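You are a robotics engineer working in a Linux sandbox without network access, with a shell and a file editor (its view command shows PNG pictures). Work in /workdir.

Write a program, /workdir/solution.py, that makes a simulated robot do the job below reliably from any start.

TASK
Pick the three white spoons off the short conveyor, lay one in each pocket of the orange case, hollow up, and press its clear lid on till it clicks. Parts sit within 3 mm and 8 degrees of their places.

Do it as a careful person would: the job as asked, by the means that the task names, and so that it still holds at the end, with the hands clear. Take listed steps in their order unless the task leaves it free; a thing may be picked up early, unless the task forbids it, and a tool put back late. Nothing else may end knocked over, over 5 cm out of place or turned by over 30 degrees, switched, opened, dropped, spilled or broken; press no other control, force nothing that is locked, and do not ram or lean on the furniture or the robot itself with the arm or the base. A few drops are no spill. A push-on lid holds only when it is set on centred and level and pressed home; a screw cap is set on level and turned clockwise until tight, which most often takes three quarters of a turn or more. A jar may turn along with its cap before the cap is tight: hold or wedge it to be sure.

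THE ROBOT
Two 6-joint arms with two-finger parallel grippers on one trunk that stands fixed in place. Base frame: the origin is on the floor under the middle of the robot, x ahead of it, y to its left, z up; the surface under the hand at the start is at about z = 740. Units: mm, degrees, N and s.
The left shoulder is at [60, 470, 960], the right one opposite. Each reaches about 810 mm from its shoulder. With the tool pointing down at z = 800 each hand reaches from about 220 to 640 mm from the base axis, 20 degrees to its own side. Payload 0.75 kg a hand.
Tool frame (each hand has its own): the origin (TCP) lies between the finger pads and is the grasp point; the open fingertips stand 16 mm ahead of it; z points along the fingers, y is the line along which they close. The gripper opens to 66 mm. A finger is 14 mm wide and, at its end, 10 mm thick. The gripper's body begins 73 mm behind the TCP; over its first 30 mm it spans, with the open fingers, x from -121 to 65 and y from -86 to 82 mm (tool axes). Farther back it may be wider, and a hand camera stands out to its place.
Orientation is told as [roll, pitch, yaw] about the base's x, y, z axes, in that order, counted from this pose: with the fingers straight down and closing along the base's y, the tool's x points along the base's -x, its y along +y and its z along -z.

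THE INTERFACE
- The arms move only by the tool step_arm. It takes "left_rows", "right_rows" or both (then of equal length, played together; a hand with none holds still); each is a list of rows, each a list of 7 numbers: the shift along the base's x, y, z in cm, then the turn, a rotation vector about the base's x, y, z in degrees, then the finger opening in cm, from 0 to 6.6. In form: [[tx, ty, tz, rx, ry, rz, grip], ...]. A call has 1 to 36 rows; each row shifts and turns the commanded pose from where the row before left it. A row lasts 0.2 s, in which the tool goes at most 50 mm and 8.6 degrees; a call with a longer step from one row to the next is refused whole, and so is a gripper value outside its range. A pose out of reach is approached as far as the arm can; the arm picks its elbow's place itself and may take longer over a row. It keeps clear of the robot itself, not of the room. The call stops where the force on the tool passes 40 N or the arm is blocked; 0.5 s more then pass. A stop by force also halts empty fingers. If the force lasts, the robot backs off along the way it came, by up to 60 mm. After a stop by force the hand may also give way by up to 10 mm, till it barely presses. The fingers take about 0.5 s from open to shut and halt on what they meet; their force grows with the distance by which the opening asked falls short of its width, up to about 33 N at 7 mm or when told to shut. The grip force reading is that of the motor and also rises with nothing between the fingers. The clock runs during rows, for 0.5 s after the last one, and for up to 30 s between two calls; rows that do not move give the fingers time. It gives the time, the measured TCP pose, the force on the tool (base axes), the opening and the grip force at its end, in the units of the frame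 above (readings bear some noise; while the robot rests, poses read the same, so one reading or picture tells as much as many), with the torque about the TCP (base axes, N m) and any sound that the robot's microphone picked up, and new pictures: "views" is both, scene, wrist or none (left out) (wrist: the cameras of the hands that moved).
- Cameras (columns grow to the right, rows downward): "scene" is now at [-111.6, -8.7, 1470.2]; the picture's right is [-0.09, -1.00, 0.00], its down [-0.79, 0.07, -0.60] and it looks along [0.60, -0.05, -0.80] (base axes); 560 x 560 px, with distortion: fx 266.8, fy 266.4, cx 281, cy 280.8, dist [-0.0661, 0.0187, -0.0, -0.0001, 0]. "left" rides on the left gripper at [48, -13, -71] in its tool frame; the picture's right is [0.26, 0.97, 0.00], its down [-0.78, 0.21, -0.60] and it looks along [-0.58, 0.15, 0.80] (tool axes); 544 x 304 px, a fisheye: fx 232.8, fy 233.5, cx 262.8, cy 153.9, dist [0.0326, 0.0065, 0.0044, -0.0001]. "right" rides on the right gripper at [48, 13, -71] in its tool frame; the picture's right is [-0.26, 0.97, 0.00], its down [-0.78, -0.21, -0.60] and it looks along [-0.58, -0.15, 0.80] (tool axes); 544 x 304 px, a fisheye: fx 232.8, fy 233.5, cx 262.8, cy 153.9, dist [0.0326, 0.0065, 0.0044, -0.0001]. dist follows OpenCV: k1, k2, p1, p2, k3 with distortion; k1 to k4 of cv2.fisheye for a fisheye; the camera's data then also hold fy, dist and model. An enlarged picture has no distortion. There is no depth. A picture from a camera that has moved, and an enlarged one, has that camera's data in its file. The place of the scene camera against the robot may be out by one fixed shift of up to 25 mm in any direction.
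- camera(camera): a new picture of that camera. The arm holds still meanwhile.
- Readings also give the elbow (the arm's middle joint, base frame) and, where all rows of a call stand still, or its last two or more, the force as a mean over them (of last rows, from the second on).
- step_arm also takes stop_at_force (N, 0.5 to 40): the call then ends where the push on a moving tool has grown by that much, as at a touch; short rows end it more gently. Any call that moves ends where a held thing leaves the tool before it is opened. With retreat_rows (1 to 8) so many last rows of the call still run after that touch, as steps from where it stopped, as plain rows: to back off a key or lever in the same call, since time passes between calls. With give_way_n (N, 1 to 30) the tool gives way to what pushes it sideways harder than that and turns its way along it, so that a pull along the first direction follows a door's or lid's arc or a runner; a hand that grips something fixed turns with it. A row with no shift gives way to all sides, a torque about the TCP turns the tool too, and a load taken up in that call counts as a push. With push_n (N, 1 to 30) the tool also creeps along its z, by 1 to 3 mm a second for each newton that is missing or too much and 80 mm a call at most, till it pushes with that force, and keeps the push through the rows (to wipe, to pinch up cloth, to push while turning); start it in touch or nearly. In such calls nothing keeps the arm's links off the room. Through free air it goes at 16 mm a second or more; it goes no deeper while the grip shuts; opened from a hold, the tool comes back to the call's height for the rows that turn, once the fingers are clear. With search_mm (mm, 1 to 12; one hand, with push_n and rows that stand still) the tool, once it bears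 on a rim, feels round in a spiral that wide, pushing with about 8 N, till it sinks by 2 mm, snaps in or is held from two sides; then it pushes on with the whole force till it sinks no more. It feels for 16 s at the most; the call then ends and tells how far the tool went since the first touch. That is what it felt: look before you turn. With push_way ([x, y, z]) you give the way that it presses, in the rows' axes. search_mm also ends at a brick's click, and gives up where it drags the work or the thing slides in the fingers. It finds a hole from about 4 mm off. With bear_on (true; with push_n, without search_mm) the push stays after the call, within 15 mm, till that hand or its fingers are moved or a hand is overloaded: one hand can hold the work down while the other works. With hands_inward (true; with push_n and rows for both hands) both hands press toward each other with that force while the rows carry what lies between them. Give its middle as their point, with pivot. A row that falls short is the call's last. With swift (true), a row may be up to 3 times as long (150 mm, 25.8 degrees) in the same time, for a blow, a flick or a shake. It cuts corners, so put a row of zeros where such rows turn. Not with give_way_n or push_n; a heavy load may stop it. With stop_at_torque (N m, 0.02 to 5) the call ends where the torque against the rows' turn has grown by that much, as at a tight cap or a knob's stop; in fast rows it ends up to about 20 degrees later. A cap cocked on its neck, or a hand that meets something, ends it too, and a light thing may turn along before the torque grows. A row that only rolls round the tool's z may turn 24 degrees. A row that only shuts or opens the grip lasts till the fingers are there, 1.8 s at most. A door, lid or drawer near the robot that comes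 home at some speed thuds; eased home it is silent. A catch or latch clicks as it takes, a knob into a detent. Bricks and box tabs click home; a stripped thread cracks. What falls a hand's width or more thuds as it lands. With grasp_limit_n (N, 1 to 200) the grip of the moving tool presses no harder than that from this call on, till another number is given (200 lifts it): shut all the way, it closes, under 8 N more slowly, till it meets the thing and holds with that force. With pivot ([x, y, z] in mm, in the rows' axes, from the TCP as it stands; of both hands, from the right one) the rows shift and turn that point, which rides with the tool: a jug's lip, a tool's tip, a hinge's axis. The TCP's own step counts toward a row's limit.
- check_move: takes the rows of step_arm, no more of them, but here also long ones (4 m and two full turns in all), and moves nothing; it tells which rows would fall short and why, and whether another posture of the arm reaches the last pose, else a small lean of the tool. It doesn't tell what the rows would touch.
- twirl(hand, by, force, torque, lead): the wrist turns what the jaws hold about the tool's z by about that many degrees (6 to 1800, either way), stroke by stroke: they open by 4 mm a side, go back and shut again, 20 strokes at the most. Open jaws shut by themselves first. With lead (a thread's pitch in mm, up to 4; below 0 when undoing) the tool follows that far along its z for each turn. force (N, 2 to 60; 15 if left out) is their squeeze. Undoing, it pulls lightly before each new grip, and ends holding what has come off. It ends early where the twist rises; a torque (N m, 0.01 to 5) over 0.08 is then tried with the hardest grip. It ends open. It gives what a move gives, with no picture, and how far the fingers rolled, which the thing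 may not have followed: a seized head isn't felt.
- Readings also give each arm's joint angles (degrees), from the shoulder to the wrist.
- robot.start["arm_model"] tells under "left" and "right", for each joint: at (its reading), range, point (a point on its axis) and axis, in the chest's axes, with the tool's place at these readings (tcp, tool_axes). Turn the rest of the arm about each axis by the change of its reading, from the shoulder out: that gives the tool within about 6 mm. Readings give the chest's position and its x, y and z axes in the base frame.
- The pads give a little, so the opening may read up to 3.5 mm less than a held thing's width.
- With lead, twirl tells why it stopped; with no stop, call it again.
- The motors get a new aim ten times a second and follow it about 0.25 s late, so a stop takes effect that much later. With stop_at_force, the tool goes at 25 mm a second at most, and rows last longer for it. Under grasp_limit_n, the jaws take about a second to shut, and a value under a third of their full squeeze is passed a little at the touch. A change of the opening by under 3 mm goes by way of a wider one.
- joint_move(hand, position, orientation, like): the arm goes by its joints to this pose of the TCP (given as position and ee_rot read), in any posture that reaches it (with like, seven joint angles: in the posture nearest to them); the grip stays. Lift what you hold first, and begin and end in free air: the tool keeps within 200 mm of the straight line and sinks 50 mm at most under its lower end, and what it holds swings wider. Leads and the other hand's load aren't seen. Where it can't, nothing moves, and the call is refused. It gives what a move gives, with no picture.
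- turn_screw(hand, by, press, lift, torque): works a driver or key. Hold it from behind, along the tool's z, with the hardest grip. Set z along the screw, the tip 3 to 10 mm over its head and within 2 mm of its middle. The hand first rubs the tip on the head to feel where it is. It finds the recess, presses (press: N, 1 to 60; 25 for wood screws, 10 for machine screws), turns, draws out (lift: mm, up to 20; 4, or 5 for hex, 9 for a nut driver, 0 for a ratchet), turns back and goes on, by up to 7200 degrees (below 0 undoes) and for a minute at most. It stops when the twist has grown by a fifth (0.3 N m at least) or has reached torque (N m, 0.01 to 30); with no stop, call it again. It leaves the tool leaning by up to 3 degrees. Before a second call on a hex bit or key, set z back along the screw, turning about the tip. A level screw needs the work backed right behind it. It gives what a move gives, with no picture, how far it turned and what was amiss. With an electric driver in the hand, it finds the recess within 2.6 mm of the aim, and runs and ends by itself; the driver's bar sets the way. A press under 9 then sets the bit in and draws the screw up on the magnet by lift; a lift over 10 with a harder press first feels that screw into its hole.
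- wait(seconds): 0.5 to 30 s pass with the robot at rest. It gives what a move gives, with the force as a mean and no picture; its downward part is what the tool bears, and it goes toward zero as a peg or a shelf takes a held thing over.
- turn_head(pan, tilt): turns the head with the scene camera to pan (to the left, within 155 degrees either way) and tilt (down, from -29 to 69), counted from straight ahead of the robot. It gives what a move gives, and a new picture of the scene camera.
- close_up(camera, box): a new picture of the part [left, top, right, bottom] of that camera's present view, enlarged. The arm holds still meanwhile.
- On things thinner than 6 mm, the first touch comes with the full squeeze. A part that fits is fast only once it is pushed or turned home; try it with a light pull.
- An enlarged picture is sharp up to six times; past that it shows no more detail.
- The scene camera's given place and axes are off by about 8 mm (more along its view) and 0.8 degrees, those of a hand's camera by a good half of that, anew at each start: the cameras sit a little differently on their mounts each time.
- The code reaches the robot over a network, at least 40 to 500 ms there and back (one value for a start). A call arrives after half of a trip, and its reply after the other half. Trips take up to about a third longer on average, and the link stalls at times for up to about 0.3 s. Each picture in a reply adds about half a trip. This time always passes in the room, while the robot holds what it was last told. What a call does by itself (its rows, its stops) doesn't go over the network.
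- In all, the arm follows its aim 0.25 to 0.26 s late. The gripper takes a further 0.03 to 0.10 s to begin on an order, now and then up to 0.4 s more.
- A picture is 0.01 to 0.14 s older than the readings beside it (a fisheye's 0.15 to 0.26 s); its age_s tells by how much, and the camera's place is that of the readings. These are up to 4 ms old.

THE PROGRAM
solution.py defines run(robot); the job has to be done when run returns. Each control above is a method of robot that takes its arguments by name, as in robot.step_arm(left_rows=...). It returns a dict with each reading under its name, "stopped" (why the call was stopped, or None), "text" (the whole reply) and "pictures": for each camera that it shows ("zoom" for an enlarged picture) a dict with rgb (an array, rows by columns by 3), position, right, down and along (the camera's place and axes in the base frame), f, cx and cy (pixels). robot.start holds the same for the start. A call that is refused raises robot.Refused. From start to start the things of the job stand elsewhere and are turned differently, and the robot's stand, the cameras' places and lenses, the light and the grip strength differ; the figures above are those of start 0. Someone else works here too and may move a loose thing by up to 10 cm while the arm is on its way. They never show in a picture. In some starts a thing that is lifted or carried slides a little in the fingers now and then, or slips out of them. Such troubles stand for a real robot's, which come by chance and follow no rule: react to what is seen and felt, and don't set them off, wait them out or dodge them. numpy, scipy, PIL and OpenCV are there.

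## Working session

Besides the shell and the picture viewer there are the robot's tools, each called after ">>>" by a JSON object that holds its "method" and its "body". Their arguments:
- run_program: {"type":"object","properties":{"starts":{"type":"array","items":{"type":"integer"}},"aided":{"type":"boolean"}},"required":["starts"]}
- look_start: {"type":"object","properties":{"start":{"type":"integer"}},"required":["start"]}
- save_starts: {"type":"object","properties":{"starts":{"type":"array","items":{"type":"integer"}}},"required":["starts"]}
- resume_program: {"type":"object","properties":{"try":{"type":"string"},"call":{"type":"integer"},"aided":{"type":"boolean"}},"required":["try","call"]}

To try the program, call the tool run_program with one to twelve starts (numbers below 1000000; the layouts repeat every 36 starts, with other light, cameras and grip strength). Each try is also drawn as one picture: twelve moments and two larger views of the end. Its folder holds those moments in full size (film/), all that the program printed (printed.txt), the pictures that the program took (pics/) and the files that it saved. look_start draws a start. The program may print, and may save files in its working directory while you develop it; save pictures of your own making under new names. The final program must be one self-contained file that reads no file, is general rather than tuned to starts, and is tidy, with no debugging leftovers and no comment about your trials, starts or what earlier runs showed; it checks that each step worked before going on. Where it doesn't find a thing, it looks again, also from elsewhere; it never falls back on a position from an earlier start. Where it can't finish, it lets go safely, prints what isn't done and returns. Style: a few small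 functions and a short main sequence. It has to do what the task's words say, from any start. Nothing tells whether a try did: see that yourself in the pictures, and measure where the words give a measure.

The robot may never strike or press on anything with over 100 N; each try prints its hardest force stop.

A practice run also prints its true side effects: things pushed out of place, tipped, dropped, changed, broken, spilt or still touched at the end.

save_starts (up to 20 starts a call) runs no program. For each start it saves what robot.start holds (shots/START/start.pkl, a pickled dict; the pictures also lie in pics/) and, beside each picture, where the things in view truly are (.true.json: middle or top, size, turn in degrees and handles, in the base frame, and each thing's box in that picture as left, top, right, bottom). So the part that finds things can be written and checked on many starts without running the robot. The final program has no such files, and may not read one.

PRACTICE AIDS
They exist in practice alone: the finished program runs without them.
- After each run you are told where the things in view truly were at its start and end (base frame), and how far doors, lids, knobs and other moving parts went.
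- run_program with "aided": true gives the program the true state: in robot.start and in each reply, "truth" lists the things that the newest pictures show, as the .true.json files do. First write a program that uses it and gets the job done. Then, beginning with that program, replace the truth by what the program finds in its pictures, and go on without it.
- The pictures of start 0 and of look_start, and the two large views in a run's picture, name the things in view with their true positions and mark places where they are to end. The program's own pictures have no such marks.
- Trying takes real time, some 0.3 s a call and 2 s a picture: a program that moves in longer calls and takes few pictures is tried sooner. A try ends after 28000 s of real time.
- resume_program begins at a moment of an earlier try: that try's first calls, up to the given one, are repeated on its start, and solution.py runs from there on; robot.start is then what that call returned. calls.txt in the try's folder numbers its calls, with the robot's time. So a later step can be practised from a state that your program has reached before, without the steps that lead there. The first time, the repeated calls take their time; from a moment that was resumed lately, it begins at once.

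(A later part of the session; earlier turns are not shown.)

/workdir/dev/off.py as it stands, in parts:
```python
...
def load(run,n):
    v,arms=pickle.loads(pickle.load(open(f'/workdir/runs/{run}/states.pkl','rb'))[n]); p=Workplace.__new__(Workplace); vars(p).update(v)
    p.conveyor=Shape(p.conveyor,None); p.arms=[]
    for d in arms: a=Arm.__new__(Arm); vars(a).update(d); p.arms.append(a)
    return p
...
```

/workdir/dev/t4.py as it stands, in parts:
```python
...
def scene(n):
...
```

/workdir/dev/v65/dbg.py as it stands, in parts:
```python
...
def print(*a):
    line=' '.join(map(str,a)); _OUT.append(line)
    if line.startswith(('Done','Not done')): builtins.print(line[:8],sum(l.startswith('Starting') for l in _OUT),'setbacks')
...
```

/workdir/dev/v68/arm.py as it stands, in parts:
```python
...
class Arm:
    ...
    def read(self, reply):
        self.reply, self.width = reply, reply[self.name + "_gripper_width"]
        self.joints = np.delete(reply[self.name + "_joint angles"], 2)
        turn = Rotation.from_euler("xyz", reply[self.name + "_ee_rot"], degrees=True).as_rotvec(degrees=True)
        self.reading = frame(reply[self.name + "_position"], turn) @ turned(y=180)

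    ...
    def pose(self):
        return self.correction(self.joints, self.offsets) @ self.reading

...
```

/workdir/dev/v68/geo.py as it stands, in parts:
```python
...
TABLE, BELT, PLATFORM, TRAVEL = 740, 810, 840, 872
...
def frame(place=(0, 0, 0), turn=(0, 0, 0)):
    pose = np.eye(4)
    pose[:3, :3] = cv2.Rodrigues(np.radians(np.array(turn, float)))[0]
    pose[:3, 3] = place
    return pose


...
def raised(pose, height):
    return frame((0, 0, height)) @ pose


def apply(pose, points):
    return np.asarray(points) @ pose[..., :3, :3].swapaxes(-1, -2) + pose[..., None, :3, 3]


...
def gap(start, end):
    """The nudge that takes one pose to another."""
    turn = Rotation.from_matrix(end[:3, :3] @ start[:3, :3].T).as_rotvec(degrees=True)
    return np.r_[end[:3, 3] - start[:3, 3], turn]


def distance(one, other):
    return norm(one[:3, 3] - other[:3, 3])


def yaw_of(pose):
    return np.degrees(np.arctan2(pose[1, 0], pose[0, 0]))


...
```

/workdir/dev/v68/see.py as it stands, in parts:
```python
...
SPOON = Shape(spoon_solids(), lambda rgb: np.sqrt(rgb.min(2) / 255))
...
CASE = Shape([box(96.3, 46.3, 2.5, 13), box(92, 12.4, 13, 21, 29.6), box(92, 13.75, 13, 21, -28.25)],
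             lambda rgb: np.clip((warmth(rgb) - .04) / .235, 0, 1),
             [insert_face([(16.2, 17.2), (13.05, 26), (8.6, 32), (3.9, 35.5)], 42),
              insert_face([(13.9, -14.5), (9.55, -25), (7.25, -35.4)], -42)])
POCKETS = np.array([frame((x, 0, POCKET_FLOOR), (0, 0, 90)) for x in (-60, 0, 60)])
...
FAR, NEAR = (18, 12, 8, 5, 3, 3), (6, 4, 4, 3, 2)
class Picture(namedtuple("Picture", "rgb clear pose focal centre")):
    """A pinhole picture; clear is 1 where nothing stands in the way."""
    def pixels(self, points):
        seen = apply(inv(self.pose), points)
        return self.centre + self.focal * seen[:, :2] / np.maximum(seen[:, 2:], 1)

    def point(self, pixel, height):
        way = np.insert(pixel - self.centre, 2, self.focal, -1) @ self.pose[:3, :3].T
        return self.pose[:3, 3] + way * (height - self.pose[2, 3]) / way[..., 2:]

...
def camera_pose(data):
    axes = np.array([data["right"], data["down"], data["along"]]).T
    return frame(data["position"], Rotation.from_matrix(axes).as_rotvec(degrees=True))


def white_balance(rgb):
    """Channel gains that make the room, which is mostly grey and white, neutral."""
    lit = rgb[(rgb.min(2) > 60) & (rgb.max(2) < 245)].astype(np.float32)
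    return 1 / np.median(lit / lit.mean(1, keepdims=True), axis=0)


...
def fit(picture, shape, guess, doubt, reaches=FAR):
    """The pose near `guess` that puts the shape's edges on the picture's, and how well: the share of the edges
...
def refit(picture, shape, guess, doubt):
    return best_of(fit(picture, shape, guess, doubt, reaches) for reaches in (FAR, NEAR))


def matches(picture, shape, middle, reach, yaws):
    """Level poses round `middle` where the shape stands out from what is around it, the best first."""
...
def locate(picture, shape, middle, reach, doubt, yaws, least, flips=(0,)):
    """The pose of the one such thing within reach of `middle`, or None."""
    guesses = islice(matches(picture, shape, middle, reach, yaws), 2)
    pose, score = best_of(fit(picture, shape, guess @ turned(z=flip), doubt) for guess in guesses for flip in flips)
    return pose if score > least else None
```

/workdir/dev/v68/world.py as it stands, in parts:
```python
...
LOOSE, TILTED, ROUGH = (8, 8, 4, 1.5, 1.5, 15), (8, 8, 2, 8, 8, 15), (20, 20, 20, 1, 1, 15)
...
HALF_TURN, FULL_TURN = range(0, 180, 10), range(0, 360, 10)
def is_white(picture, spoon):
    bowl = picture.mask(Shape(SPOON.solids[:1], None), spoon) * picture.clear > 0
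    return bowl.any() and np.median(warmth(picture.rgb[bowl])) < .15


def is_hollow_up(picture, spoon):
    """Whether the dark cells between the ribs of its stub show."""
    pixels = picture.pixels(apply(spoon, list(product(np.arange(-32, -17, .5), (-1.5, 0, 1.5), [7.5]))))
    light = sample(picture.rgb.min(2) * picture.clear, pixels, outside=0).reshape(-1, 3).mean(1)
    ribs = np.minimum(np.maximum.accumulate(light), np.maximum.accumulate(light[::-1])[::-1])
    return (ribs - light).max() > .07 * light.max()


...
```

View /tmp/ends.png

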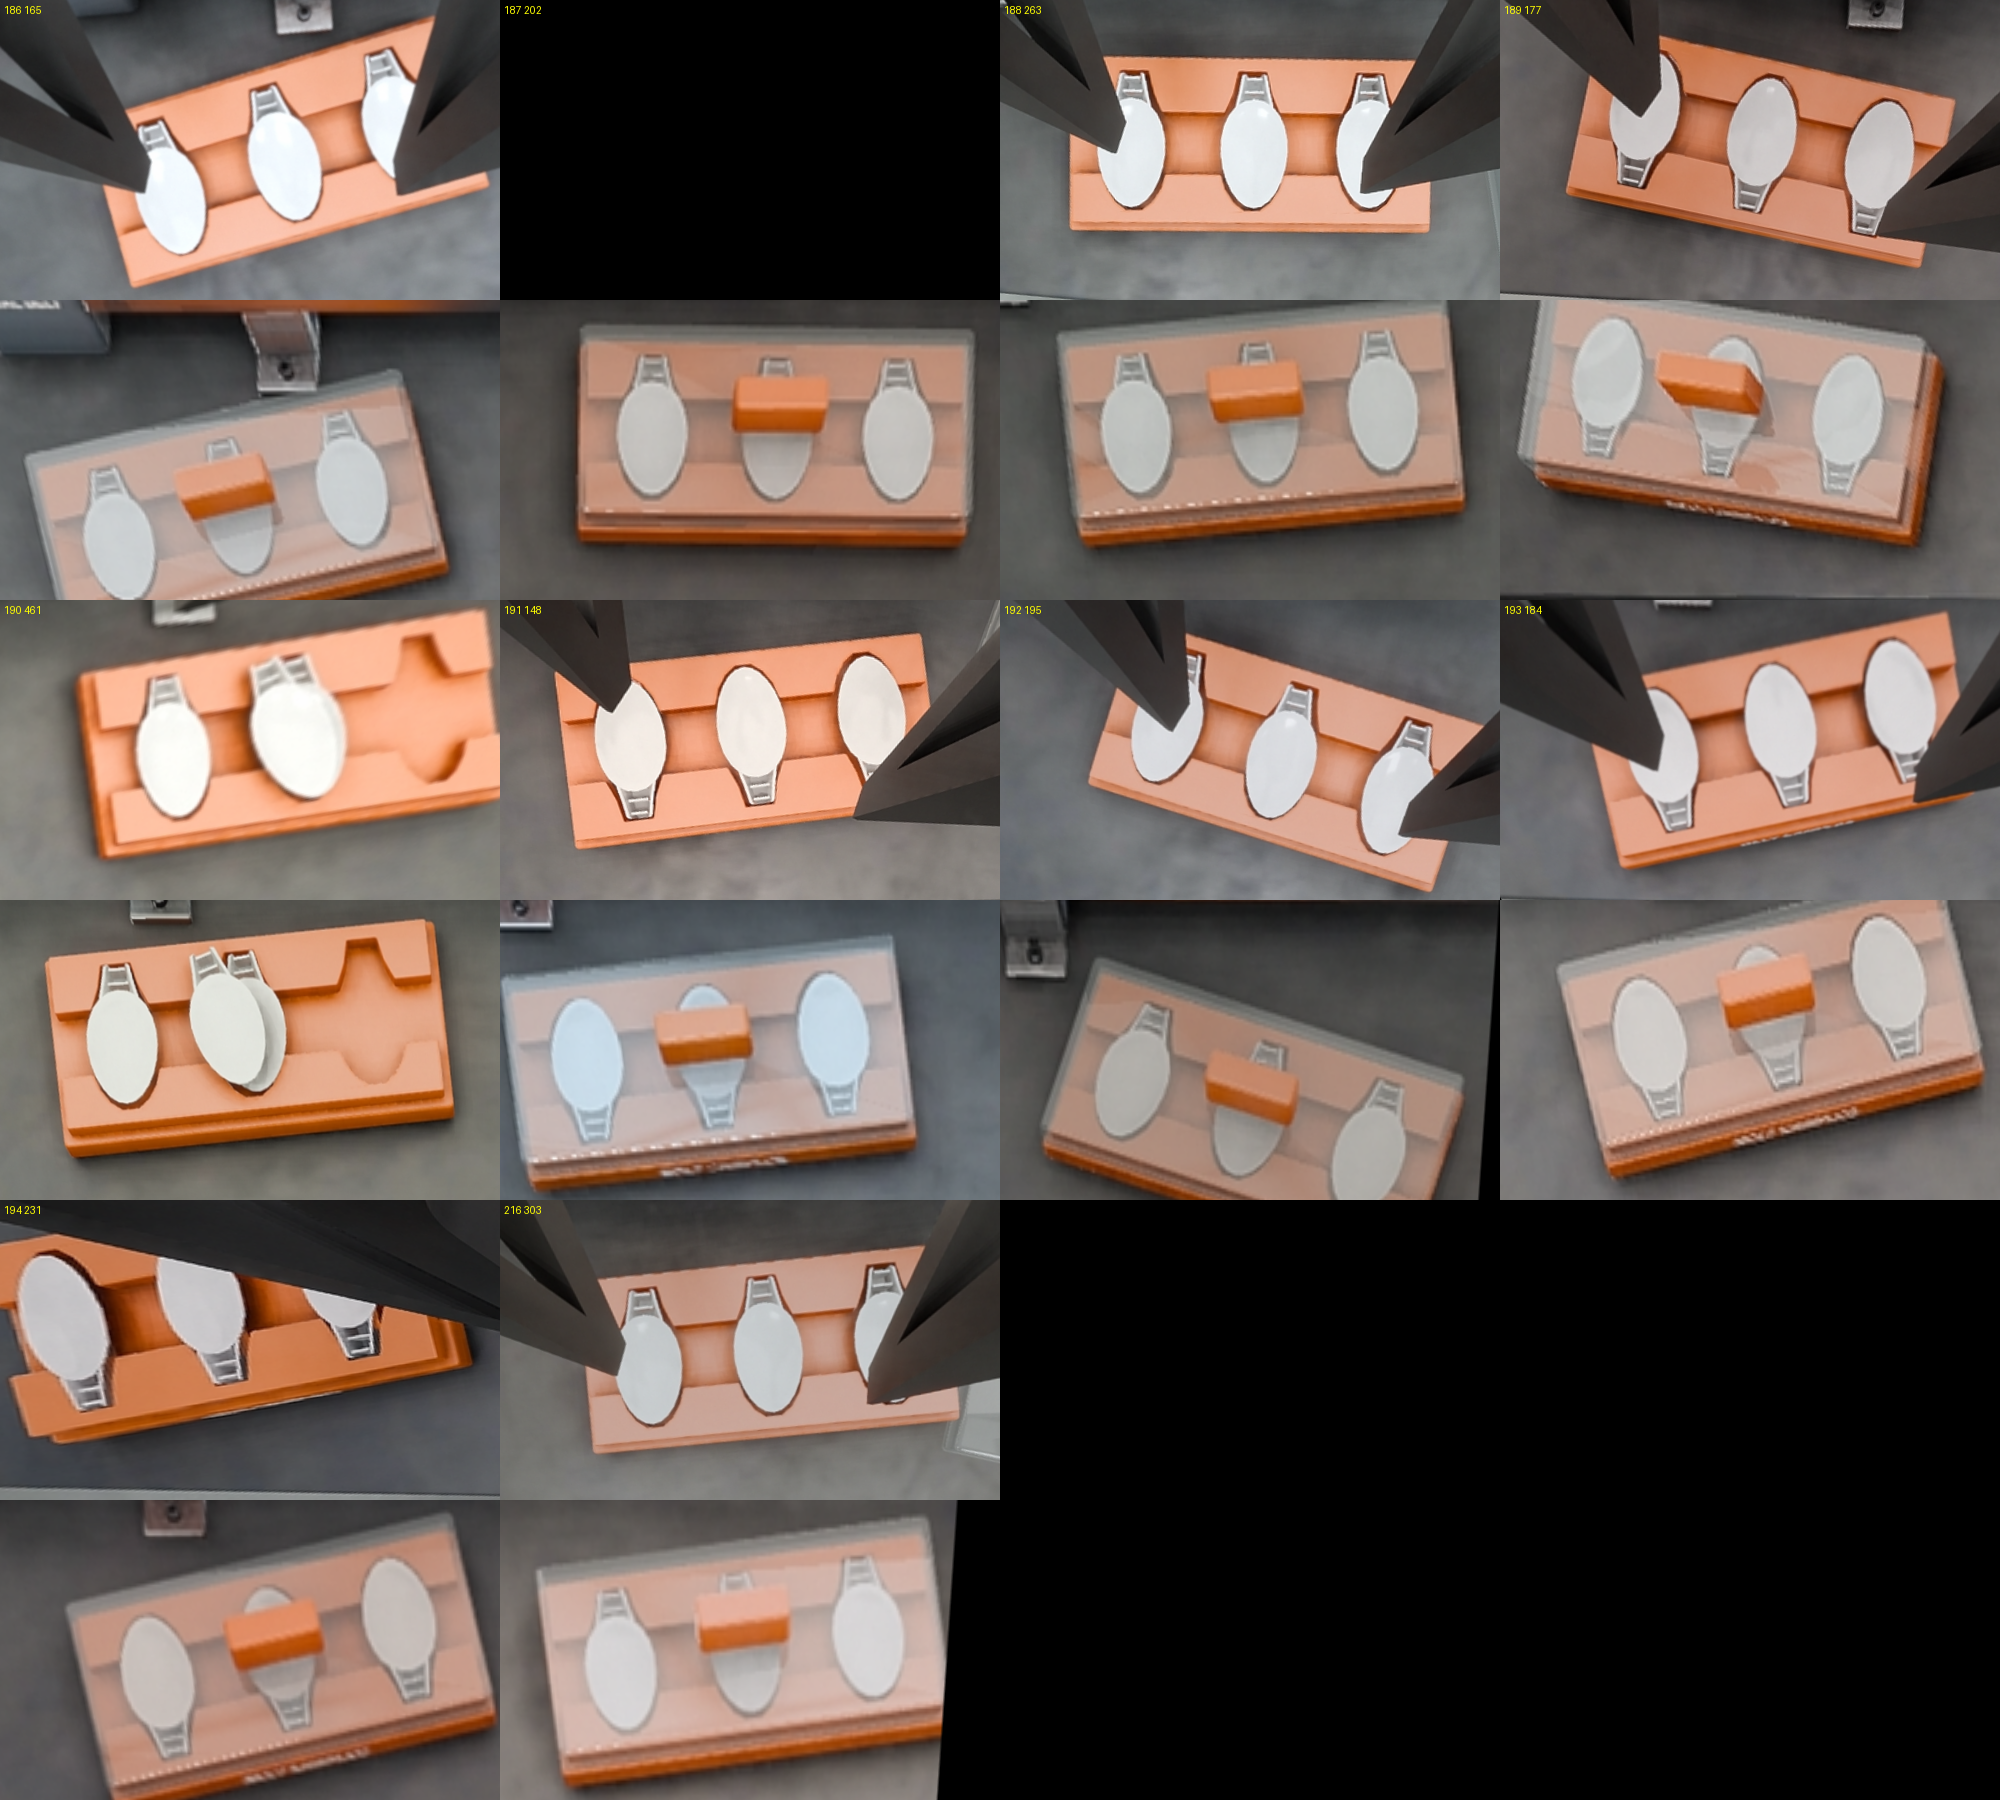

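```bash
cd /workdir; cat dev/see.py | sed -n 1,260p; ls -t dev/*.py | head -30; cat dev/w4.py
```

```text
# ---------------------------------------------------------------- what the things look like

def warmth(rgb):
    return (rgb[..., 0] - rgb[..., 2]) / (rgb[..., 0] + 40)


def largest_patch(mask):
    _, labels = cv2.connectedComponents(np.uint8(mask))
    return labels == 1 + np.bincount(labels.ravel(), minlength=2)[1:].argmax()


def silhouette(rgb):
    """1 on all that stands before the pale, even wall."""
    grey = cv2.GaussianBlur(rgb.mean(2), (0, 0), 1.5)
    even = (np.hypot(*np.gradient(grey)) < .8) & (grey > .7 * np.percentile(grey, 70))
    wall = largest_patch(cv2.erode(np.uint8(even), np.ones((5, 5))))
    return 1 - cv2.dilate(np.float32(wall), cv2.getStructuringElement(cv2.MORPH_ELLIPSE, (13, 13)))


def box(half_length, half_width, low, high, y=0):
    return np.array(list(product((-half_length, half_length), (y - half_width, y + half_width), (low, high))))


def rounded_box(half_length, half_width, low, high, radius):
    core = box(half_length - radius, half_width - radius, low + radius, high - radius)
    ways = np.array([way for way in product((-1, 0, 1), repeat=3) if any(way)])
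    return (core[:, None] + radius * ways / norm(ways, axis=1)[:, None]).reshape(-1, 3)


def insert_face(notch, edge):
    """Top outline of one of the case's two blocks, each with three half pockets."""
    notch, mouth = [(-x, y) for x, y in notch] + notch[::-1], notch[0][1]
    notches = [(x + k, y) for k in (-60, 0, 60) for x, y in notch]
    corners = [(-92, edge), (-92, mouth), *notches, (92, mouth), (92, edge)]
    return np.c_[corners, np.full(len(corners), INSERT_TOP)]


def spoon_solids():
    t = np.radians(np.arange(0, 360, 15))
    rim = np.c_[6.3 + 27.7 * np.cos(t), 17 * np.sin(t) * (1 - .1 * np.cos(t)), 8 + 0 * t]
    stub = np.array([(-14, 10.2, 8), (-34, 6.1, 8), (-34, 3.8, 0), (-14, 6.6, 1)])
    return [np.r_[rim, rim * (1, .97, .9)], np.r_[stub, stub * (1, -1, 1)]]


def fingers(width, length=47):
    tip = np.array([(7.9, 0, 17.3), (-2.1, 0, 17.3), (7.9, 1.7, 17.3), (-2.1, 1.7, 17.3)])
    root = np.array([(17.1, 4.6, -30), (-19.2, 4.6, -30), (17.1, 22.9, -30), (-19.2, 16.8, -30)])
    finger = np.r_[tip, tip + (root - tip) * length / 47.3] + (0, width / 2, 0)
    return Shape([finger, finger * (1, -1, 1)], silhouette)


# Convex solids give the silhouette, tint is high on the thing, faces are outlined by shadow inside it.
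Shape = namedtuple("Shape", "solids tint faces", defaults=[()])
SPOON = Shape(spoon_solids(), lambda rgb: np.sqrt(rgb.min(2) / 255))
UPTURNED = SPOON._replace(solids=[solid * (1, 1, -1) + (0, 0, 8) for solid in SPOON.solids])
HANDLE = Shape([rounded_box(22, 8, 12, 34, 2.8)], lambda rgb: np.clip(2 * warmth(rgb), 0, 1))
LID = Shape([box(95.5, 45.5, 0, LID_TOP), box(22, 8, 12, 34)], None)
CASE = Shape([box(96.3, 46.3, 2.5, 13), box(92, 12.4, 13, 21, 29.6), box(92, 13.75, 13, 21, -28.25)],
             lambda rgb: np.clip((warmth(rgb) - .04) / .235, 0, 1),
             [insert_face([(16.2, 17.2), (13.05, 26), (8.6, 32), (3.9, 35.5)], 42),
              insert_face([(13.9, -14.5), (9.55, -25), (7.25, -35.4)], -42)])
POCKETS = np.array([frame((x, 0, POCKET_FLOOR), (0, 0, 90)) for x in (-60, 0, 60)])
SEATS = np.array([frame((0, 0, LID_SEAT), (0, 0, yaw)) for yaw in (0, 180)])


# ---------------------------------------------------------------- finding them in pictures

FAR, NEAR = (18, 12, 8, 5, 3, 3), (6, 4, 4, 3, 2)


class Picture(namedtuple("Picture", "rgb clear pose focal centre")):
    """A pinhole picture; clear is 1 where nothing stands in the way."""

    def pixels(self, points):
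        seen = apply(inv(self.pose), points)
        return self.centre + self.focal * seen[:, :2] / np.maximum(seen[:, 2:], 1)

    def point(self, pixel, height):
        way = np.insert(pixel - self.centre, 2, self.focal, -1) @ self.pose[:3, :3].T
        return self.pose[:3, 3] + way * (height - self.pose[2, 3]) / way[..., 2:]

    def outline(self, solid, pose):
        return solid[cv2.convexHull(self.pixels(apply(pose, solid)).astype(np.float32), returnPoints=False)[:, 0]]

    def mask(self, shape, pose):
        mask = np.zeros(self.clear.shape, np.float32)
        for solid in shape.solids:
            points = apply(pose, solid)
            corners = np.clip(self.pixels(points[apply(inv(self.pose), points)[:, 2] > 5]), -2e4, 2e4)
            if len(corners):
                cv2.fillConvexPoly(mask, cv2.convexHull(np.round(corners * 16).astype(np.int32)), 1, shift=4)
        return mask

    def without(self, shape, pose, margin=4):
        hidden = cv2.dilate(self.mask(shape, pose), np.ones((2 * margin + 1,) * 2))
        return self._replace(clear=self.clear * (1 - hidden))

    def overhead(self, middle, reach, cell):
        """The view turned straight down, at `cell` mm a pixel in the level of `middle`."""
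        size = 2 * (np.ones(2) * reach / cell).astype(int) + 1
        top = Picture(None, None, frame(self.pose[:3, 3], (180, 0, 0)), (self.pose[2, 3] - middle[2]) / cell, 0)
        top = top._replace(centre=size // 2 - top.pixels([middle])[0])
        source, target = (np.c_[p.focal * np.eye(3, 2), (*p.centre, 1)] @ p.pose[:3, :3].T for p in (self, top))
        layers = cv2.GaussianBlur(np.dstack([self.rgb, self.clear]), (0, 0), max(.4 * self.focal / top.focal, .3))
        layers = cv2.warpPerspective(layers, target @ inv(source), tuple(size))
        return top._replace(rgb=layers[..., :3], clear=np.float32(layers[..., 3] > .99))


def camera_pose(data):
    axes = np.array([data["right"], data["down"], data["along"]]).T
    return frame(data["position"], Rotation.from_matrix(axes).as_rotvec(degrees=True))


def white_balance(rgb):
    """Channel gains that make the room, which is mostly grey and white, neutral."""
    lit = rgb[(rgb.min(2) > 60) & (rgb.max(2) < 245)].astype(np.float32)
    return 1 / np.median(lit / lit.mean(1, keepdims=True), axis=0)


def close_up(robot, camera, middle, half, gains):
    size = np.array(robot.start["pictures"][camera]["rgb"].shape[1::-1])
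    half = min(half, size.min() / 2 - 1)
    middle = np.clip(middle, half, size - half)
    data = robot.close_up(camera=camera, box=[int(v) for v in (*middle - half, *middle + half)])["pictures"]["zoom"]
    rgb = np.float32(data["rgb"] * gains)
    return Picture(rgb, np.ones_like(rgb[..., 0]), camera_pose(data), data["f"], np.array([data["cx"], data["cy"]]))


def sample(image, pixels, order=1, outside=np.nan):
    return map_coordinates(image, [pixels[..., 1], pixels[..., 0]], order=order, cval=outside)


def edge_points(picture, polygon, pose):
    """Points along a closed polygon and their outward normals in the picture."""
    corners = picture.pixels(apply(pose, polygon))
    sides = np.roll(corners, -1, 0) - corners
    lengths = norm(sides, axis=1)
    side = np.searchsorted(np.cumsum(lengths), along := np.arange(.01, lengths.sum(), max(5, lengths.sum() / 400)))
    rest = ((np.cumsum(lengths)[side] - along) / lengths[side])[:, None]
    normals = sides[side, ::-1] * (1, -1) / lengths[side, None]
    winding = np.sign(np.sum(corners[:, 0] * sides[:, 1] - corners[:, 1] * sides[:, 0]))
    return polygon[side] * rest + np.roll(polygon, -1, 0)[side] * (1 - rest), normals * winding


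def nearest_fall(image, pixels, normals, reach):
    """How far along each normal the image falls most steeply, and how steeply."""
    steps = np.arange(-reach - 1, reach + 1.01, .5)
    values = sample(image, pixels[:, None] + steps[None, :, None] * normals[:, None])
    falls = np.nan_to_num(values[:, :-2] - values[:, 2:])
    best = 1 + np.argmax(falls[:, 1:-1] * (1 - .3 * (steps[2:-2] / reach) ** 2), 1)
    before, peak, after = (falls[np.arange(len(best)), best + k] for k in (-1, 0, 1))
    return steps[best + 1] + np.clip((after - before) / np.maximum(2 * peak - before - after, 1e-6), -1, 1) / 4, peak


def visible_edges(picture, shape, pose, images, reach):
    """The shape's edge points in plain view, their normals, the pixels that match them and the match's strength."""
    mask, found = picture.mask(shape, pose), []
    polygons = [(picture.outline(solid, pose), 0) for solid in shape.solids] + [(face, 1) for face in shape.faces]
    for polygon, inner in polygons:
        points, normals = edge_points(picture, polygon, pose)
        pixels = picture.pixels(apply(pose, points))
        keep = (sample(mask, pixels + 2 * normals, 0, -1) == inner) & (sample(picture.clear, pixels, 0, 0) > 0)
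        points, normals, pixels = points[keep], normals[keep], pixels[keep]
        shifts, falls = nearest_fall(images[inner], pixels, normals, reach)
        found.append((points, normals, pixels + shifts[:, None] * normals, np.clip((falls - .006) / .02, 0, 1)))
    return map(np.concatenate, zip(*found))


def fit(picture, shape, guess, doubt, reaches=FAR):
    """The pose near `guess` that puts the shape's edges on the picture's, and how well: the share of the edges
    that agree, among those of the direction where it is least."""
    images = [cv2.GaussianBlur(image, (0, 0), 1) for image in (shape.tint(picture.rgb), picture.rgb[..., 2] / 255)]
    pose, prior = guess, np.diag(4 / np.square(doubt))
    for reach in reaches:
        points, normals, targets, strength = visible_edges(picture, shape, pose, images, reach)
        if len(points) < 15:
            return guess, 0

        def misses(trial):
            return ((targets - picture.pixels(apply(trial, points))) * normals).sum(1)

        for narrowing in (2, 3, 4, 5):
            miss = misses(pose)
            slopes = np.array([miss - misses(nudge(pose, step)) for step in np.eye(6) / 100]) * 100
            weighted = slopes * strength / (1 + (miss * narrowing / reach) ** 2) ** 2
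            pose = nudge(pose, np.linalg.solve(weighted @ slopes.T + prior, weighted @ miss + prior @ gap(pose, guess)))
    agreeing = normals.T * strength * (abs(miss) < 1.3)
    return pose, eigvalsh(agreeing @ normals, normals.T @ normals + 2 * np.eye(2))[0]


def best_of(fits):
    return max(fits, key=lambda result: result[1], default=(None, 0))


def refit(picture, shape, guess, doubt):
    return best_of(fit(picture, shape, guess, doubt, reaches) for reaches in (FAR, NEAR))


def matches(picture, shape, middle, reach, yaws):
    """Level poses round `middle` where the shape stands out from what is around it, the best first."""
    radius = norm(np.concatenate(shape.solids), axis=1).max() + 14
    cell = radius / 32
    top = picture.overhead(middle, np.add(reach, radius), cell)
    patch = picture.overhead(middle, radius, cell)
    tint = shape.tint(top.rgb)
    layers, scores = np.float32([top.clear, top.clear * tint, top.clear * tint ** 2]), []
    for yaw in yaws:
        inside = patch.mask(shape, frame(middle, (0, 0, yaw)))
        around = cv2.dilate(inside, np.ones((7, 7))) - inside
        kernels = np.array([part[::-1, ::-1] / part.sum() for part in (inside, around)])
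        share, *sums = fftconvolve(layers[:, None], kernels[None], "valid", axes=(2, 3))
        mean, square = sums / np.maximum(share, .01)
        contrast = mean[0] - mean[1]
        noise = np.maximum(square - mean ** 2, 0).sum(0) * 2 + .01
        scores.append(contrast / np.sqrt(contrast ** 2 + noise) * np.clip(share.min(0) / .6, 0, 1))
    best, which = np.max(scores, 0), np.argmax(scores, 0)
    while best.max() > .35:
        row, column = np.unravel_index(best.argmax(), best.shape)
        yield frame(top.point(np.add((column, row), len(inside) // 2), middle[2]), (0, 0, yaws[which[row, column]]))
        cv2.circle(best, (int(column), int(row)), 14, 0, -1)


def locate(picture, shape, middle, reach, doubt, yaws, least, flips=(0,)):
    """The pose of the one such thing within reach of `middle`, or None."""
    guesses = islice(matches(picture, shape, middle, reach, yaws), 2)
    pose, score = best_of(fit(picture, shape, guess @ turned(z=flip), doubt) for guess in guesses for flip in flips)
    return pose if score > least else None


dev/lidx.py
dev/w9.py
dev/job.py
dev/world.py
dev/w7.py
dev/see.py
dev/geo.py
dev/w8.py
dev/w6.py
dev/w5.py
dev/w4.py
dev/rail.py
dev/w3.py
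dev/w1.py
dev/w2.py
dev/x9.py
dev/res.py
dev/arm.py
dev/x8.py
dev/x7.py
dev/s5.py
dev/s4.py
dev/jj.py
dev/dbg.py
dev/s3.py
dev/s2.py
dev/s1.py
dev/flip.py
dev/x5.py
dev/x6.py
"""w4.py RUNPREFIX ENDS: the last look into the pockets and the closed case of each try"""
exec(open("off.py").read())
import json,glob,sys
from PIL import Image,ImageDraw
ends={int(l.split()[0]):list(map(float,l.split()[1:])) for l in open(sys.argv[2])}
tiles=[]
def pic(f):
    data=json.load(open(f)); rgb=np.float32(np.array(Image.open(f[:-4]+'png').convert('RGB')))
    return Picture(rgb,np.ones_like(rgb[...,0]),camera_pose(data),data['f'],np.array([data['cx'],data['cy']]))
def crop(p,c):
    t=p.overhead((*c[:2,3],760),(75,125),.5); return Image.fromarray(np.uint8(np.clip(t.rgb,0,255))).rotate(90,expand=True)
for n,e in ends.items():
    case=frame((e[0],e[1],740),(0,0,e[2])); fs=sorted(glob.glob(f'../runs/{sys.argv[1]}_start{n}/pics/*_zoom.json'))
    ps=[(f,pic(f)) for f in fs[-40:]]
    heads=[p for f,p in ps if p.pose[2,3]>1300]
    end=min(heads[-2:],key=lambda p:norm(p.pixels(case[None,:3,3])[0]-280))
    k=max(i for i in range(3,len(ps)) if all(ps[i-j][1].pose[2,3]>1300 for j in (1,2,3)) and ps[i][1].pose[2,3]<1300)
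    a,b=crop(ps[k][1],case),crop(end,case); t=Image.new('RGB',(500,600)); t.paste(a,(0,0)); t.paste(b,(0,300)); ImageDraw.Draw(t).text((4,4),f'{n} {ps[k][0][-13:-10]}',fill='yellow'); tiles.append(t)
W=Image.new('RGB',(2000,600*((len(tiles)+3)//4)))
for i,t in enumerate(tiles): W.paste(t,(i%4*500,i//4*600))
W.save('/tmp/ends.png')
```

```bash
cd /workdir; cut -c1-150 runs/068_start190/calls.txt | sed -n 140,215p; ls runs/068_start190/pics | grep png | sed -n 60,130p | tr '\n' ' '; cat dev/lidx.py; cat dev/dbg.py
```

```text
140 432.5 s step_arm
141 432.9 s close_up
142 433.5 s close_up
143 436.2 s close_up
144 470.7 s step_arm
145 472.2 s step_arm
146 472.6 s close_up
147 475.1 s step_arm
148 475.5 s close_up
149 477.4 s step_arm
150 478.6 s step_arm
151 480.6 s step_arm
152 482.3 s step_arm
153 484.6 s step_arm
154 486.1 s step_arm
155 488.3 s step_arm
156 489.8 s step_arm
157 491.5 s step_arm
158 493.0 s step_arm
159 500.5 s step_arm
160 500.9 s close_up
161 501.5 s close_up
162 504.1 s close_up
163 538.3 s step_arm
164 540.6 s step_arm
165 541.0 s close_up
166 542.9 s step_arm
167 551.1 s step_arm
168 553.4 s step_arm
169 553.8 s close_up
170 554.4 s close_up
171 556.7 s close_up
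172 588.8 s step_arm
173 591.1 s step_arm
174 591.5 s close_up
175 593.4 s step_arm
176 601.5 s step_arm
177 603.9 s step_arm
178 604.4 s close_up
179 605.2 s close_up
180 607.7 s close_up
181 641.0 s step_arm
182 643.0 s step_arm
183 643.3 s close_up
184 645.3 s step_arm
185 646.8 s step_arm
186 648.1 s step_arm
187 649.4 s step_arm
188 650.7 s step_arm
189 654.4 s step_arm
190 655.8 s step_arm
191 657.5 s step_arm
192 665.6 s step_arm
193 667.5 s step_arm
194 667.9 s close_up
195 668.5 s close_up
196 671.3 s close_up
197 699.0 s step_arm
198 701.3 s step_arm
199 701.7 s close_up
200 703.6 s step_arm
201 704.0 s close_up
202 705.8 s step_arm
203 707.1 s step_arm
204 708.5 s step_arm
205 709.8 s step_arm
206 711.9 s step_arm
207 713.6 s step_arm
208 717.1 s step_arm
209 717.5 s close_up
210 719.7 s step_arm
211 720.2 s close_up
212 722.3 s step_arm
213 723.5 s step_arm
214 724.8 s step_arm
215 726.2 s step_arm
198_zoom.png 202_zoom.png 203_zoom.png 204_zoom.png 208_zoom.png 212_zoom.png 213_zoom.png 214_zoom.png 218_zoom.png 229_zoom.png 230_zoom.png 231_zoom.png 235_zoom.png 237_zoom.png 245_zoom.png 247_zoom.png 255_zoom.png 260_zoom.png 261_zoom.png 262_zoom.png 264_zoom.png 268_zoom.png 270_zoom.png 283_zoom.png 284_zoom.png 285_zoom.png 288_zoom.png 290_zoom.png 298_zoom.png 299_zoom.png 300_zoom.png 303_zoom.png 306_zoom.png 307_zoom.png 308_zoom.png 310_zoom.png 312_zoom.png 324_zoom.png 325_zoom.png 326_zoom.png 328_zoom.png 331_zoom.png 334_zoom.png 336_zoom.png 338_zoom.png 339_zoom.png 340_zoom.png 343_zoom.png 345_zoom.png 348_zoom.png 350_zoom.png 353_zoom.png 354_zoom.png 355_zoom.png 357_zoom.png 359_zoom.png 362_zoom.png 365_zoom.png 367_zoom.png 368_zoom.png 369_zoom.png 371_zoom.png 373_zoom.png 377_zoom.png 379_zoom.png 382_zoom.png 384_zoom.png 385_zoom.png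 386_zoom.png 388_zoom.png 391_zoom.png 
# practice only: put the lid somewhere awkward, skip the spoons
_adv=advance; _n=[0]; _todo=[1]; _s3=Workplace.survey
def _s4(s):
    s.filled=set(); _s3(s); s.filled={0,1,2}; s.spoons=[]; s.upturned=[]
Workplace.survey=_s4
def check_pockets(place): return True
def advance(place):
    _n[0]+=1
    if _n[0]>10: print('Not done: cut'); raise SystemExit
    if place.calibrated and _todo:
        put_back(place); place.survey(); lid=place.lid; rail=place.belt[0,3]-67; _todo.pop()
        if place.belt[0,3]<470:
            c=plan_carry(place,THE_LID,lid,np.array([frame((266,lid[1,3]-10,TABLE),(0,0,y)) for y in (90,-90)])); pick_up(place,c); set_down(place,c.arm,c.stop)
        else:
            side=np.sign(lid[0,1]); h=lid@frame((0,-30*side,12),(0,0,90)); shift=np.array([rail-26-lid[0,3]+5,0,0]); g=place.relief()
            e=(effort(place,A_RAKE,[h],g)+effort(place,A_RAKE,[frame(shift)@h],g))[:,0]; a,k=easiest(e); arm=place.arms[a]; tool=h@A_RAKE.grasps[k]
            arm.travel(overlook(tool),opening=0); rake(arm,tool,shift,4.5)
        print('    REHEARSED',len(LOG)-1,'rail',round(rail),_t(_tp('case lid'))); return False
    return _adv(place)
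_run2=run
def run(robot):
    try: _run2(robot)
    except SystemExit: pass

import pickle,time as _time,functools,builtins
_OUT=[]
def print(*a):
    line=' '.join(map(str,a)); _OUT.append(line)
    if line.startswith(('Done','Not done')): builtins.print(line[:8],sum(l.startswith('Starting') for l in _OUT),'setbacks')
LOG=[]; np.set_printoptions(suppress=True,precision=1,linewidth=200); TRUTH={}; SHOTS=[]
class Spy:
    def __init__(s,r): s._r=r; s.start=r.start; s.Refused=r.Refused; LOG.append(('start',{},r.start))
    def __getattr__(s,k):
        f=getattr(s._r,k)
        def g(**kw):
            r=f(**kw); LOG.append((k,kw,r))
            if r.get('stopped') or r.get('heard'): print('  #',len(LOG)-1,r.get('time_s'),(r.get('stopped') or '')[:90],r.get('heard') or '')
            return r
        return g
def _tp(name,near=None):
    ts=[t for t in LOG[-1][2].get('truth',[]) if t['name']==name]
    if not ts: return None
    t=min(ts,key=lambda t:norm(np.subtract(t['centre'],near))) if near is not None else ts[0]
    return t
def _f(T): return f"({T[0,3]:.1f} {T[1,3]:.1f} {T[2,3]:.1f} y{yaw_of(T):.1f} r{np.degrees(np.arcsin(T[2,1])):.1f} p{np.degrees(np.arcsin(T[2,0])):.1f})"
def _t(t): return '' if t is None else f"true {t['centre']} y{t['yaw']} t{t['tilt']}"
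def _name(sh): return 'long spoon' if sh is SPOON or sh is UPTURNED else 'case lid' if sh is HANDLE else 'spoon case'
def _wrap(name,after=None,before=None):
    f=globals()[name]
    def g(*a,**k):
        if before: before(*a,**k)
        r=f(*a,**k)
        if after: after(r,*a,**k)
        return r
    globals()[name]=g
_last=[None]; _fits=[]
_wrap('fit',lambda r,*a,**k:(_last.__setitem__(0,r),_fits.append(r)))
def _seen(r,p,sh,ex,*a):
    _last[0]=next((f for f in _fits[::-1] if (f[0][:3,3]==r[:3,3]).all()),_last[0])
    if KEEP: SHOTS.append((len(LOG)-1,p,sh,r))
    if p.pose[2,3]<500: print(f'    {len(LOG)-1} held {_name(sh)}',gap(ex,r),f'{_last[0][1]:.2f}',_t(_tp(_name(sh),LOG[-1][2]['pictures']['zoom']['position'])))
    else: print(f'    {len(LOG)-1} {_name(sh)}',_f(r),'d',gap(ex,r)[[0,1,2,5]],f'{_last[0][1]:.2f}',_t(_tp(_name(sh),r[:3,3])))
KEEP=False
def _watch(name):
    f=globals()[name]
    def g(p,sh,ex,*a):
        try: r=f(p,sh,ex,*a)
        except Setback:
            print(f'    {len(LOG)-1} FAILED',name,_name(sh),'expected',_f(ex),'last',_f(_fits[-1][0]),f'{_fits[-1][1]:.2f}',_t(_tp(_name(sh),ex[:3,3])))
            if KEEP: SHOTS.append((len(LOG)-1,p,sh,_fits[-1][0]))
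            raise
        _seen(r,p,sh,ex); return r
    globals()[name]=g
_watch('spot'); _watch('confirm')
def _now(): return next(r['time_s'] for _,_,r in LOG[::-1] if 'time_s' in r)
_sv=Workplace.survey
_STATES={}
def _survey(s):
    _sv(s); _STATES[len(LOG)-1]=pickle.dumps(({k:(v if k not in('conveyor','rail') else v.solids) for k,v in vars(s).items() if k not in('robot','arms','head','sightings')},[{k:v for k,v in vars(a).items() if k not in('robot','reply','load')} for a in s.arms]))
    _sv2(s)
def _sv2(s):
    pass; print('survey',len(LOG)-1,_now(),'case',s.case is not None and _f(s.case),'lid',s.lid is not None and _f(s.lid),[tuple(T[:3,3].round().astype(int).tolist())+(round(yaw_of(T)),) for T in s.spoons],s.filled,*[_t(_tp('long spoon',T[:3,3])) for T in s.spoons if s.on_case(T)],*['UPTURNED '+_f(T) for T in s.upturned],'tilts',sorted({(tuple(t['centre']),t['tilt']) for x in LOG[-3:] for t in x[2].get('truth',[]) if t['name']=='long spoon' and t['tilt']}))
Workplace.survey=_survey
_wrap('pick_up',None,lambda place,r:print(f"plan {len(LOG)-1} {r.part.name} {r.arm.name} cost {r.cost:.1f} from {_f(r.source)} lean {np.degrees(np.arcsin(r.grasp[2,0])):.0f} roll {np.degrees(np.arcsin(r.grasp[2,1])):.0f} to {_f(r.stop)} {r.goal}"))
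_wrap('rake',lambda r,arm,tool,shift,force:print('    slid',len(LOG)-1,arm.name,_f(tool),shift,force))
_wrap('calibrate',lambda r,place:print('calibrated',len(LOG)-1,[a.offsets for a in place.arms],[gap(a.given_mount,a.mount) for a in place.arms]))
_wrap('pick_up',lambda r,place,c:print('    gripped',len(LOG)-1,c.arm.width,c.arm.reply[c.arm.name+'_gripper_force']))
_wrap('is_seated',lambda r,p,g,*a:(lambda b:print('    seated',len(LOG)-1,r,gap(np.eye(4),inv(g)@b[0]),f'{b[1]:.2f}',round(distance(p.pose,g)),_tseat(g)))(best_of(_fits[-2:])))
def _tseat(g):
    c,s=_tp('spoon case'),_tp('long spoon',g[:3,3])
    if c and s:
        C=frame(c['centre'],(0,0,c['yaw'])); return min((gap(np.eye(4),inv(C@P)@frame(s['centre'],(0,0,s['yaw'])))[[0,1,5]] for P in POCKETS),key=lambda e:norm(e[:2])),s['centre'][2],s['tilt']
_stl=Arm.settle
def _settle0(a,g,*b,**k):
    n=len(LOG); _stl(a,g,*b,**k); print('      settle',len(LOG)-1,len(LOG)-n,gap(g,a.pose),a.reply[a.name+'_ft_force'])
Arm.settle=_settle0
def _rel():
    c,l=_tp('spoon case'),_tp('case lid')
    if c and l: return _t(c)+' lid '+str(np.subtract(l['centre'],c['centre']))+f" {(l['yaw']-c['yaw']+90)%180-90} t{l['tilt']}"
_wrap('hook_on',lambda r,arm,case,tool,corner:print('    hooked',len(LOG)-1,corner,gap(case@tool,arm.pose),arm.reply[arm.name+'_ft_force'],_rel()))
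_wrap('press',lambda r,arm:print('    pressed',len(LOG)-1,r,[(LOG[-k][2][arm.name+'_ft_force']) for k in(3,2)],arm.reply[arm.name+'_ft_force'],_rel()))
_run=run
def run(robot):
    robot=Spy(robot)
    try: _run(robot)
    finally:
        if not KEEP: pickle.dump(LOG,open('log.pkl','wb')); pickle.dump(_STATES,open('states.pkl','wb')); open('dbg.txt','w').write('\n'.join(_OUT)+'\n')
```

```bash
cd /workdir/dev; cat off.py; cat > st.py <<'E'
exec(open("off.py").read())
import json,glob,sys
from PIL import Image
def pic(f,gains=1):
    data=json.load(open(f)); rgb=np.float32(np.array(Image.open(f[:-4]+'png').convert('RGB'))*gains)
    return Picture(rgb,np.ones_like(rgb[...,0]),camera_pose(data),data['f'],np.array([data['cx'],data['cy']]))
d='../runs/068_start190/pics/'
g=white_balance(np.array(Image.open(sorted(glob.glob(d+'*scene.png'))[-1]).convert('RGB')))
fs=sorted(glob.glob(d+'*_zoom.json'))
true=frame((347,144,740),(0,0,96))
np.set_printoptions(suppress=True,precision=1,linewidth=200)
for f in fs[-12:]+[x for x in fs if x[-13:-10] in('204','214','231','262')]:
    p=pic(f,g)
    c=locate(p,CASE,true[:3,3],50,(20,20,15,4,4,8),range(80,111,5),.25,(0,180))
    if c is None: print(f[-13:],'no case'); continue
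    p=p._replace(pose=true@inv(c)@p.pose) if abs(yaw_of(c)-96)<30 else p
    print(f[-13:],'cam',p.pose[:3,3],'f',round(p.focal),'case',c[:3,3],round(yaw_of(c)))
    for guess in islice(matches(p,SPOON,raised(true,17)[:3,3],110,FULL_TURN),20):
        pixel=p.pixels(apply(guess,[(0,0,8)]))[0]; at=p.point(pixel,TABLE+25)-(0,0,8); pl=frame(at,(0,0,yaw_of(guess)))
        if not is_white(p,pl) or distance(pl,true@POCKETS[1])>35: continue
        for start in (pl,pl@frame((9,0,0),(0,0,180))):
            s,sc=refit(p,SPOON,start,TILTED)
            print('    ',gap(np.eye(4),inv(true@POCKETS[1])@s),round(sc,2),is_hollow_up(p,s))
    top=frame((345,153,762),(0,0,-161))
    for dz in (0,):
        s,sc=refit(p,SPOON,raised(top,dz),TILTED); print('   from truth',gap(np.eye(4),inv(true@POCKETS[1])@s),round(sc,2),is_hollow_up(p,s),'truth',gap(np.eye(4),inv(true@POCKETS[1])@top), 'seated',round(fit(p,SPOON,true@POCKETS[1],LOOSE,NEAR)[1],2))
E
OMP_NUM_THREADS=1 timeout 170 python3 st.py
```

```text
"""offline place from a saved survey"""
import pickle
exec(''.join(open(f'/workdir/dev/{k}.py').read() for k in ['geo','see','arm','world','job']))
np.set_printoptions(suppress=True,precision=1,linewidth=200)
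def load(run,n):
    v,arms=pickle.loads(pickle.load(open(f'/workdir/runs/{run}/states.pkl','rb'))[n]); p=Workplace.__new__(Workplace); vars(p).update(v)
    p.conveyor=Shape(p.conveyor,None); p.arms=[]
    for d in arms: a=Arm.__new__(Arm); vars(a).update(d); p.arms.append(a)
    return p
def _f(T): return f"({T[0,3]:.1f} {T[1,3]:.1f} {T[2,3]:.1f} y{yaw_of(T):.1f} p{np.degrees(np.arcsin(T[2,0])):.1f})"
445_zoom.json cam [-105.    12.1 1455.9] f 1652 case [346.  141.6 761.7] 96
     [-1.3 -9.4  3.1  2.2 -0.6 12.8] 0.74 True
     [   7.    -7.7    3.    -0.8    0.7 -168. ] 0.54 True
     [  17.     1.6    3.    -0.1    3.2 -131.8] 0.23 False
     [ 8.9 -7.   3.1  0.8 -2.2 37.1] 0.2 False
   from truth [ 1.9 -8.6  7.9  3.2 -1.2 12.9] 0.74 True truth [ 1.  -9.2  8.   0.   0.  13. ] seated 0.54
447_zoom.json cam [ 222.1  342.  1097.3] f 315 case [350.  133.1 761.5] 98
     [ 0.9 -6.9  2.9  3.5 -1.2 11.3] 0.55 True
     [  12.7   -3.4    2.9    0.4    4.1 -158.9] 0.42 True
     [  20.5    5.     3.     0.6    0.5 -126. ] 0.14 False
     [17.4 -1.5  3.  -0.8  0.2 51.3] 0.27 False
     [-19.2  -1.6   2.9  -0.3   0.5 -32.3] 0.25 False
     [-10.4  -5.9   2.9  -1.   -0.3 147.3] 0.23 False
   from truth [  1.5 -10.2   8.    1.8   0.4  11.8] 0.4 True truth [ 1.  -9.2  8.   0.   0.  13. ] seated 0.43
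449_zoom.json cam [ 229.6  109.8 1094.9] f 315 case [334.2 130.1 744.6] 98
     [-0.3 -8.6  3.1  0.2  0.2 12.9] 0.69 True
     [   8.2   -6.5    3.1   -0.9    0.2 -165.4] 0.54 True
     [  17.8    4.2    3.     0.1    0.  -125.6] 0.2 False
     [16.1 -2.4  2.9 -0.3  0.2 47.1] 0.26 False
     [-21.    5.3   3.1  -0.1  -0.2 -58.3] 0.22 False
     [-14.   -3.4   3.    0.6   0.2 126.1] 0.17 False
   from truth [ 1.  -8.3  7.9  0.3 -0.5 13.1] 0.58 True truth [ 1.  -9.2  8.   0.   0.  13. ] seated 0.37
452_zoom.json no case
455_zoom.json cam [ 183.  -105.8 1093.6] f 315 case [362.9 136.2 734.7] 94
     [  9.9 -13.    3.2   1.7  -1.   56.9] 0.28 False
     [  14.6   -1.2    3.    -1.     0.2 -119.1] 0.25 True
     [  19.     6.6    3.2    3.     1.2 -134.8] 0.15 False
     [16.3  5.1  2.9 -0.8  1.9 44.4] 0.13 False
     [  9.2 -30.5   3.    0.    0.   94. ] 0 False
     [  7.  -19.7   3.    0.9   0.3 -79.3] 0.27 True
   from truth [  2.6 -11.2   8.    1.1   0.2  12.1] 0.11 False truth [ 1.  -9.2  8.   0.   0.  13. ] seated 0.27
457_zoom.json no case
458_zoom.json cam [ -81.5   13.1 1463.3] f 670 case [343.5 140.9 767.2] 96
     [-1.7 -9.6  3.   0.6 -0.6 12.5] 0.58 True
     [   7.3   -7.5    3.     1.     0.5 -167. ] 0.61 True
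     [  16.6    0.9    3.    -0.    -0.3 -131.9] 0.25 False
     [ 7.  -7.4  3.2  0.9  0.4 38.2] 0.3 False
     [-22.4   3.8   3.    0.1   0.1 -75. ] 0.21 False
     [-20.8  -2.8   3.   -0.8   0.9 102.7] 0.25 True
   from truth [ 0.8 -9.1  8.   0.1 -0.3 12.3] 0.7 True truth [ 1.  -9.2  8.   0.   0.  13. ] seated 0.43
459_zoom.json cam [-104.8   11.5 1456. ] f 1652 case [346.  141.6 761.7] 96
     [-1.3 -9.4  3.1  2.2 -0.6 12.9] 0.74 True
     [   6.9   -7.7    3.1   -0.4    0.3 -167.5] 0.53 True
     [  17.     1.6    3.    -0.     2.9 -131.9] 0.23 False
     [10.  -6.4  3.1  1.1 -4.7 37.3] 0.18 False
   from truth [ 1.9 -8.6  7.9  3.1 -1.2 12.9] 0.75 True truth [ 1.  -9.2  8.   0.   0.  13. ] seated 0.5
461_zoom.json cam [ 222.   343.8 1097. ] f 315 case [349.7 132.6 762.3] 98
     [ 0.8 -7.1  3.   3.4 -0.2 11.5] 0.54 True
     [  12.4   -4.3    2.9    0.6    3.4 -160.6] 0.42 False
     [  20.3    4.6    3.    -0.6    0.6 -125.5] 0.13 False
     [17.6 -1.5  3.  -0.7 -0.3 51.3] 0.19 False
     [-20.9   1.3   3.   -0.3  -0.6 -45.2] 0.17 False
     [-14.1  -4.6   3.   -1.1   0.4 131.8] 0.23 False
   from truth [  1.7 -10.3   8.    2.2   0.3  11.5] 0.36 True truth [ 1.  -9.2  8.   0.   0.  13. ] seated 0.38
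463_zoom.json cam [ 223.   109.4 1092.1] f 315 case [334.  130.4 744.5] 98
     [ 0.1 -8.6  3.1  0.3  0.3 13. ] 0.77 True
     [   8.4   -6.7    3.1   -0.5    0.3 -166. ] 0.76 True
     [  19.2    3.8    3.     0.1   -0.1 -127.9] 0.25 False
     [14.9 -3.9  3.  -0.5  0.8 41.7] 0.25 False
     [-20.    5.    3.1  -0.4   0.2 -55.9] 0.21 False
     [-13.9  -2.8   3.    0.4   0.2 125.7] 0.19 False
   from truth [ 1.5 -8.3  7.9  0.2 -0.2 13. ] 0.62 True truth [ 1.  -9.2  8.   0.   0.  13. ] seated 0.41
466_zoom.json no case
468_zoom.json cam [ 177.4 -102.7 1097.4] f 315 case [363.  137.9 731.3] 95
     [ 10.5 -14.4   3.1   0.8  -1.1  60. ] 0.29 False
     [  15.7   -2.3    2.9   -1.3   -0.3 -118.3] 0.15 True
     [  22.     5.6    3.1   -0.7    0.2 -138.8] 0.22 False
     [16.4  0.6  3.  -0.   0.3 43.3] 0.1 False
   from truth [  1.6 -11.8   8.1   0.8   0.1  13. ] 0.2 False truth [ 1.  -9.2  8.   0.   0.  13. ] seated 0.2
204_zoom.json cam [-103.5   10.7 1457.5] f 1652 case [346.1 141.8 760.9] 96
   from truth [-0.5 -1.8  8.  -1.8  2.1 11.1] 0.13 True truth [ 1.  -9.2  8.   0.   0.  13. ] seated 0.19
214_zoom.json cam [-103.5   10.4 1457.3] f 1652 case [346.  141.8 761. ] 96
   from truth [-0.6 -1.7  8.  -1.4  1.6 11.9] 0.11 True truth [ 1.  -9.2  8.   0.   0.  13. ] seated 0.14
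231_zoom.json cam [-103.6   10.8 1457.4] f 1652 case [346.  141.8 760.9] 96
   from truth [-0.2 -1.7  8.  -2.3  2.8 10.2] 0.15 True truth [ 1.  -9.2  8.   0.   0.  13. ] seated 0.19
262_zoom.json cam [-103.9   10.3 1457.1] f 1652 case [346.3 141.8 761.1] 96
     [ 2.6  0.8  3.1 -0.  -1.4  1. ] 0.77 True
     [  11.     1.2    3.1   -1.6    3.  -178.5] 0.46 True
     [ 27.3 -17.    2.9   0.6   1.7 110.7] 0.25 False
     [ 24.4  -7.2   2.9   0.7  -0.3 -68.2] 0.09 True
     [  27.    18.1    2.8   -0.6    1.7 -111.8] 0.21 False
     [19.2  4.7  3.   1.2 -0.9 48.7] 0.26 False
   from truth [ 1.4  0.4  8.  -1.9  8.1  1.9] 0.55 True truth [ 1.  -9.2  8.   0.   0.  13. ] seated 0.68
```

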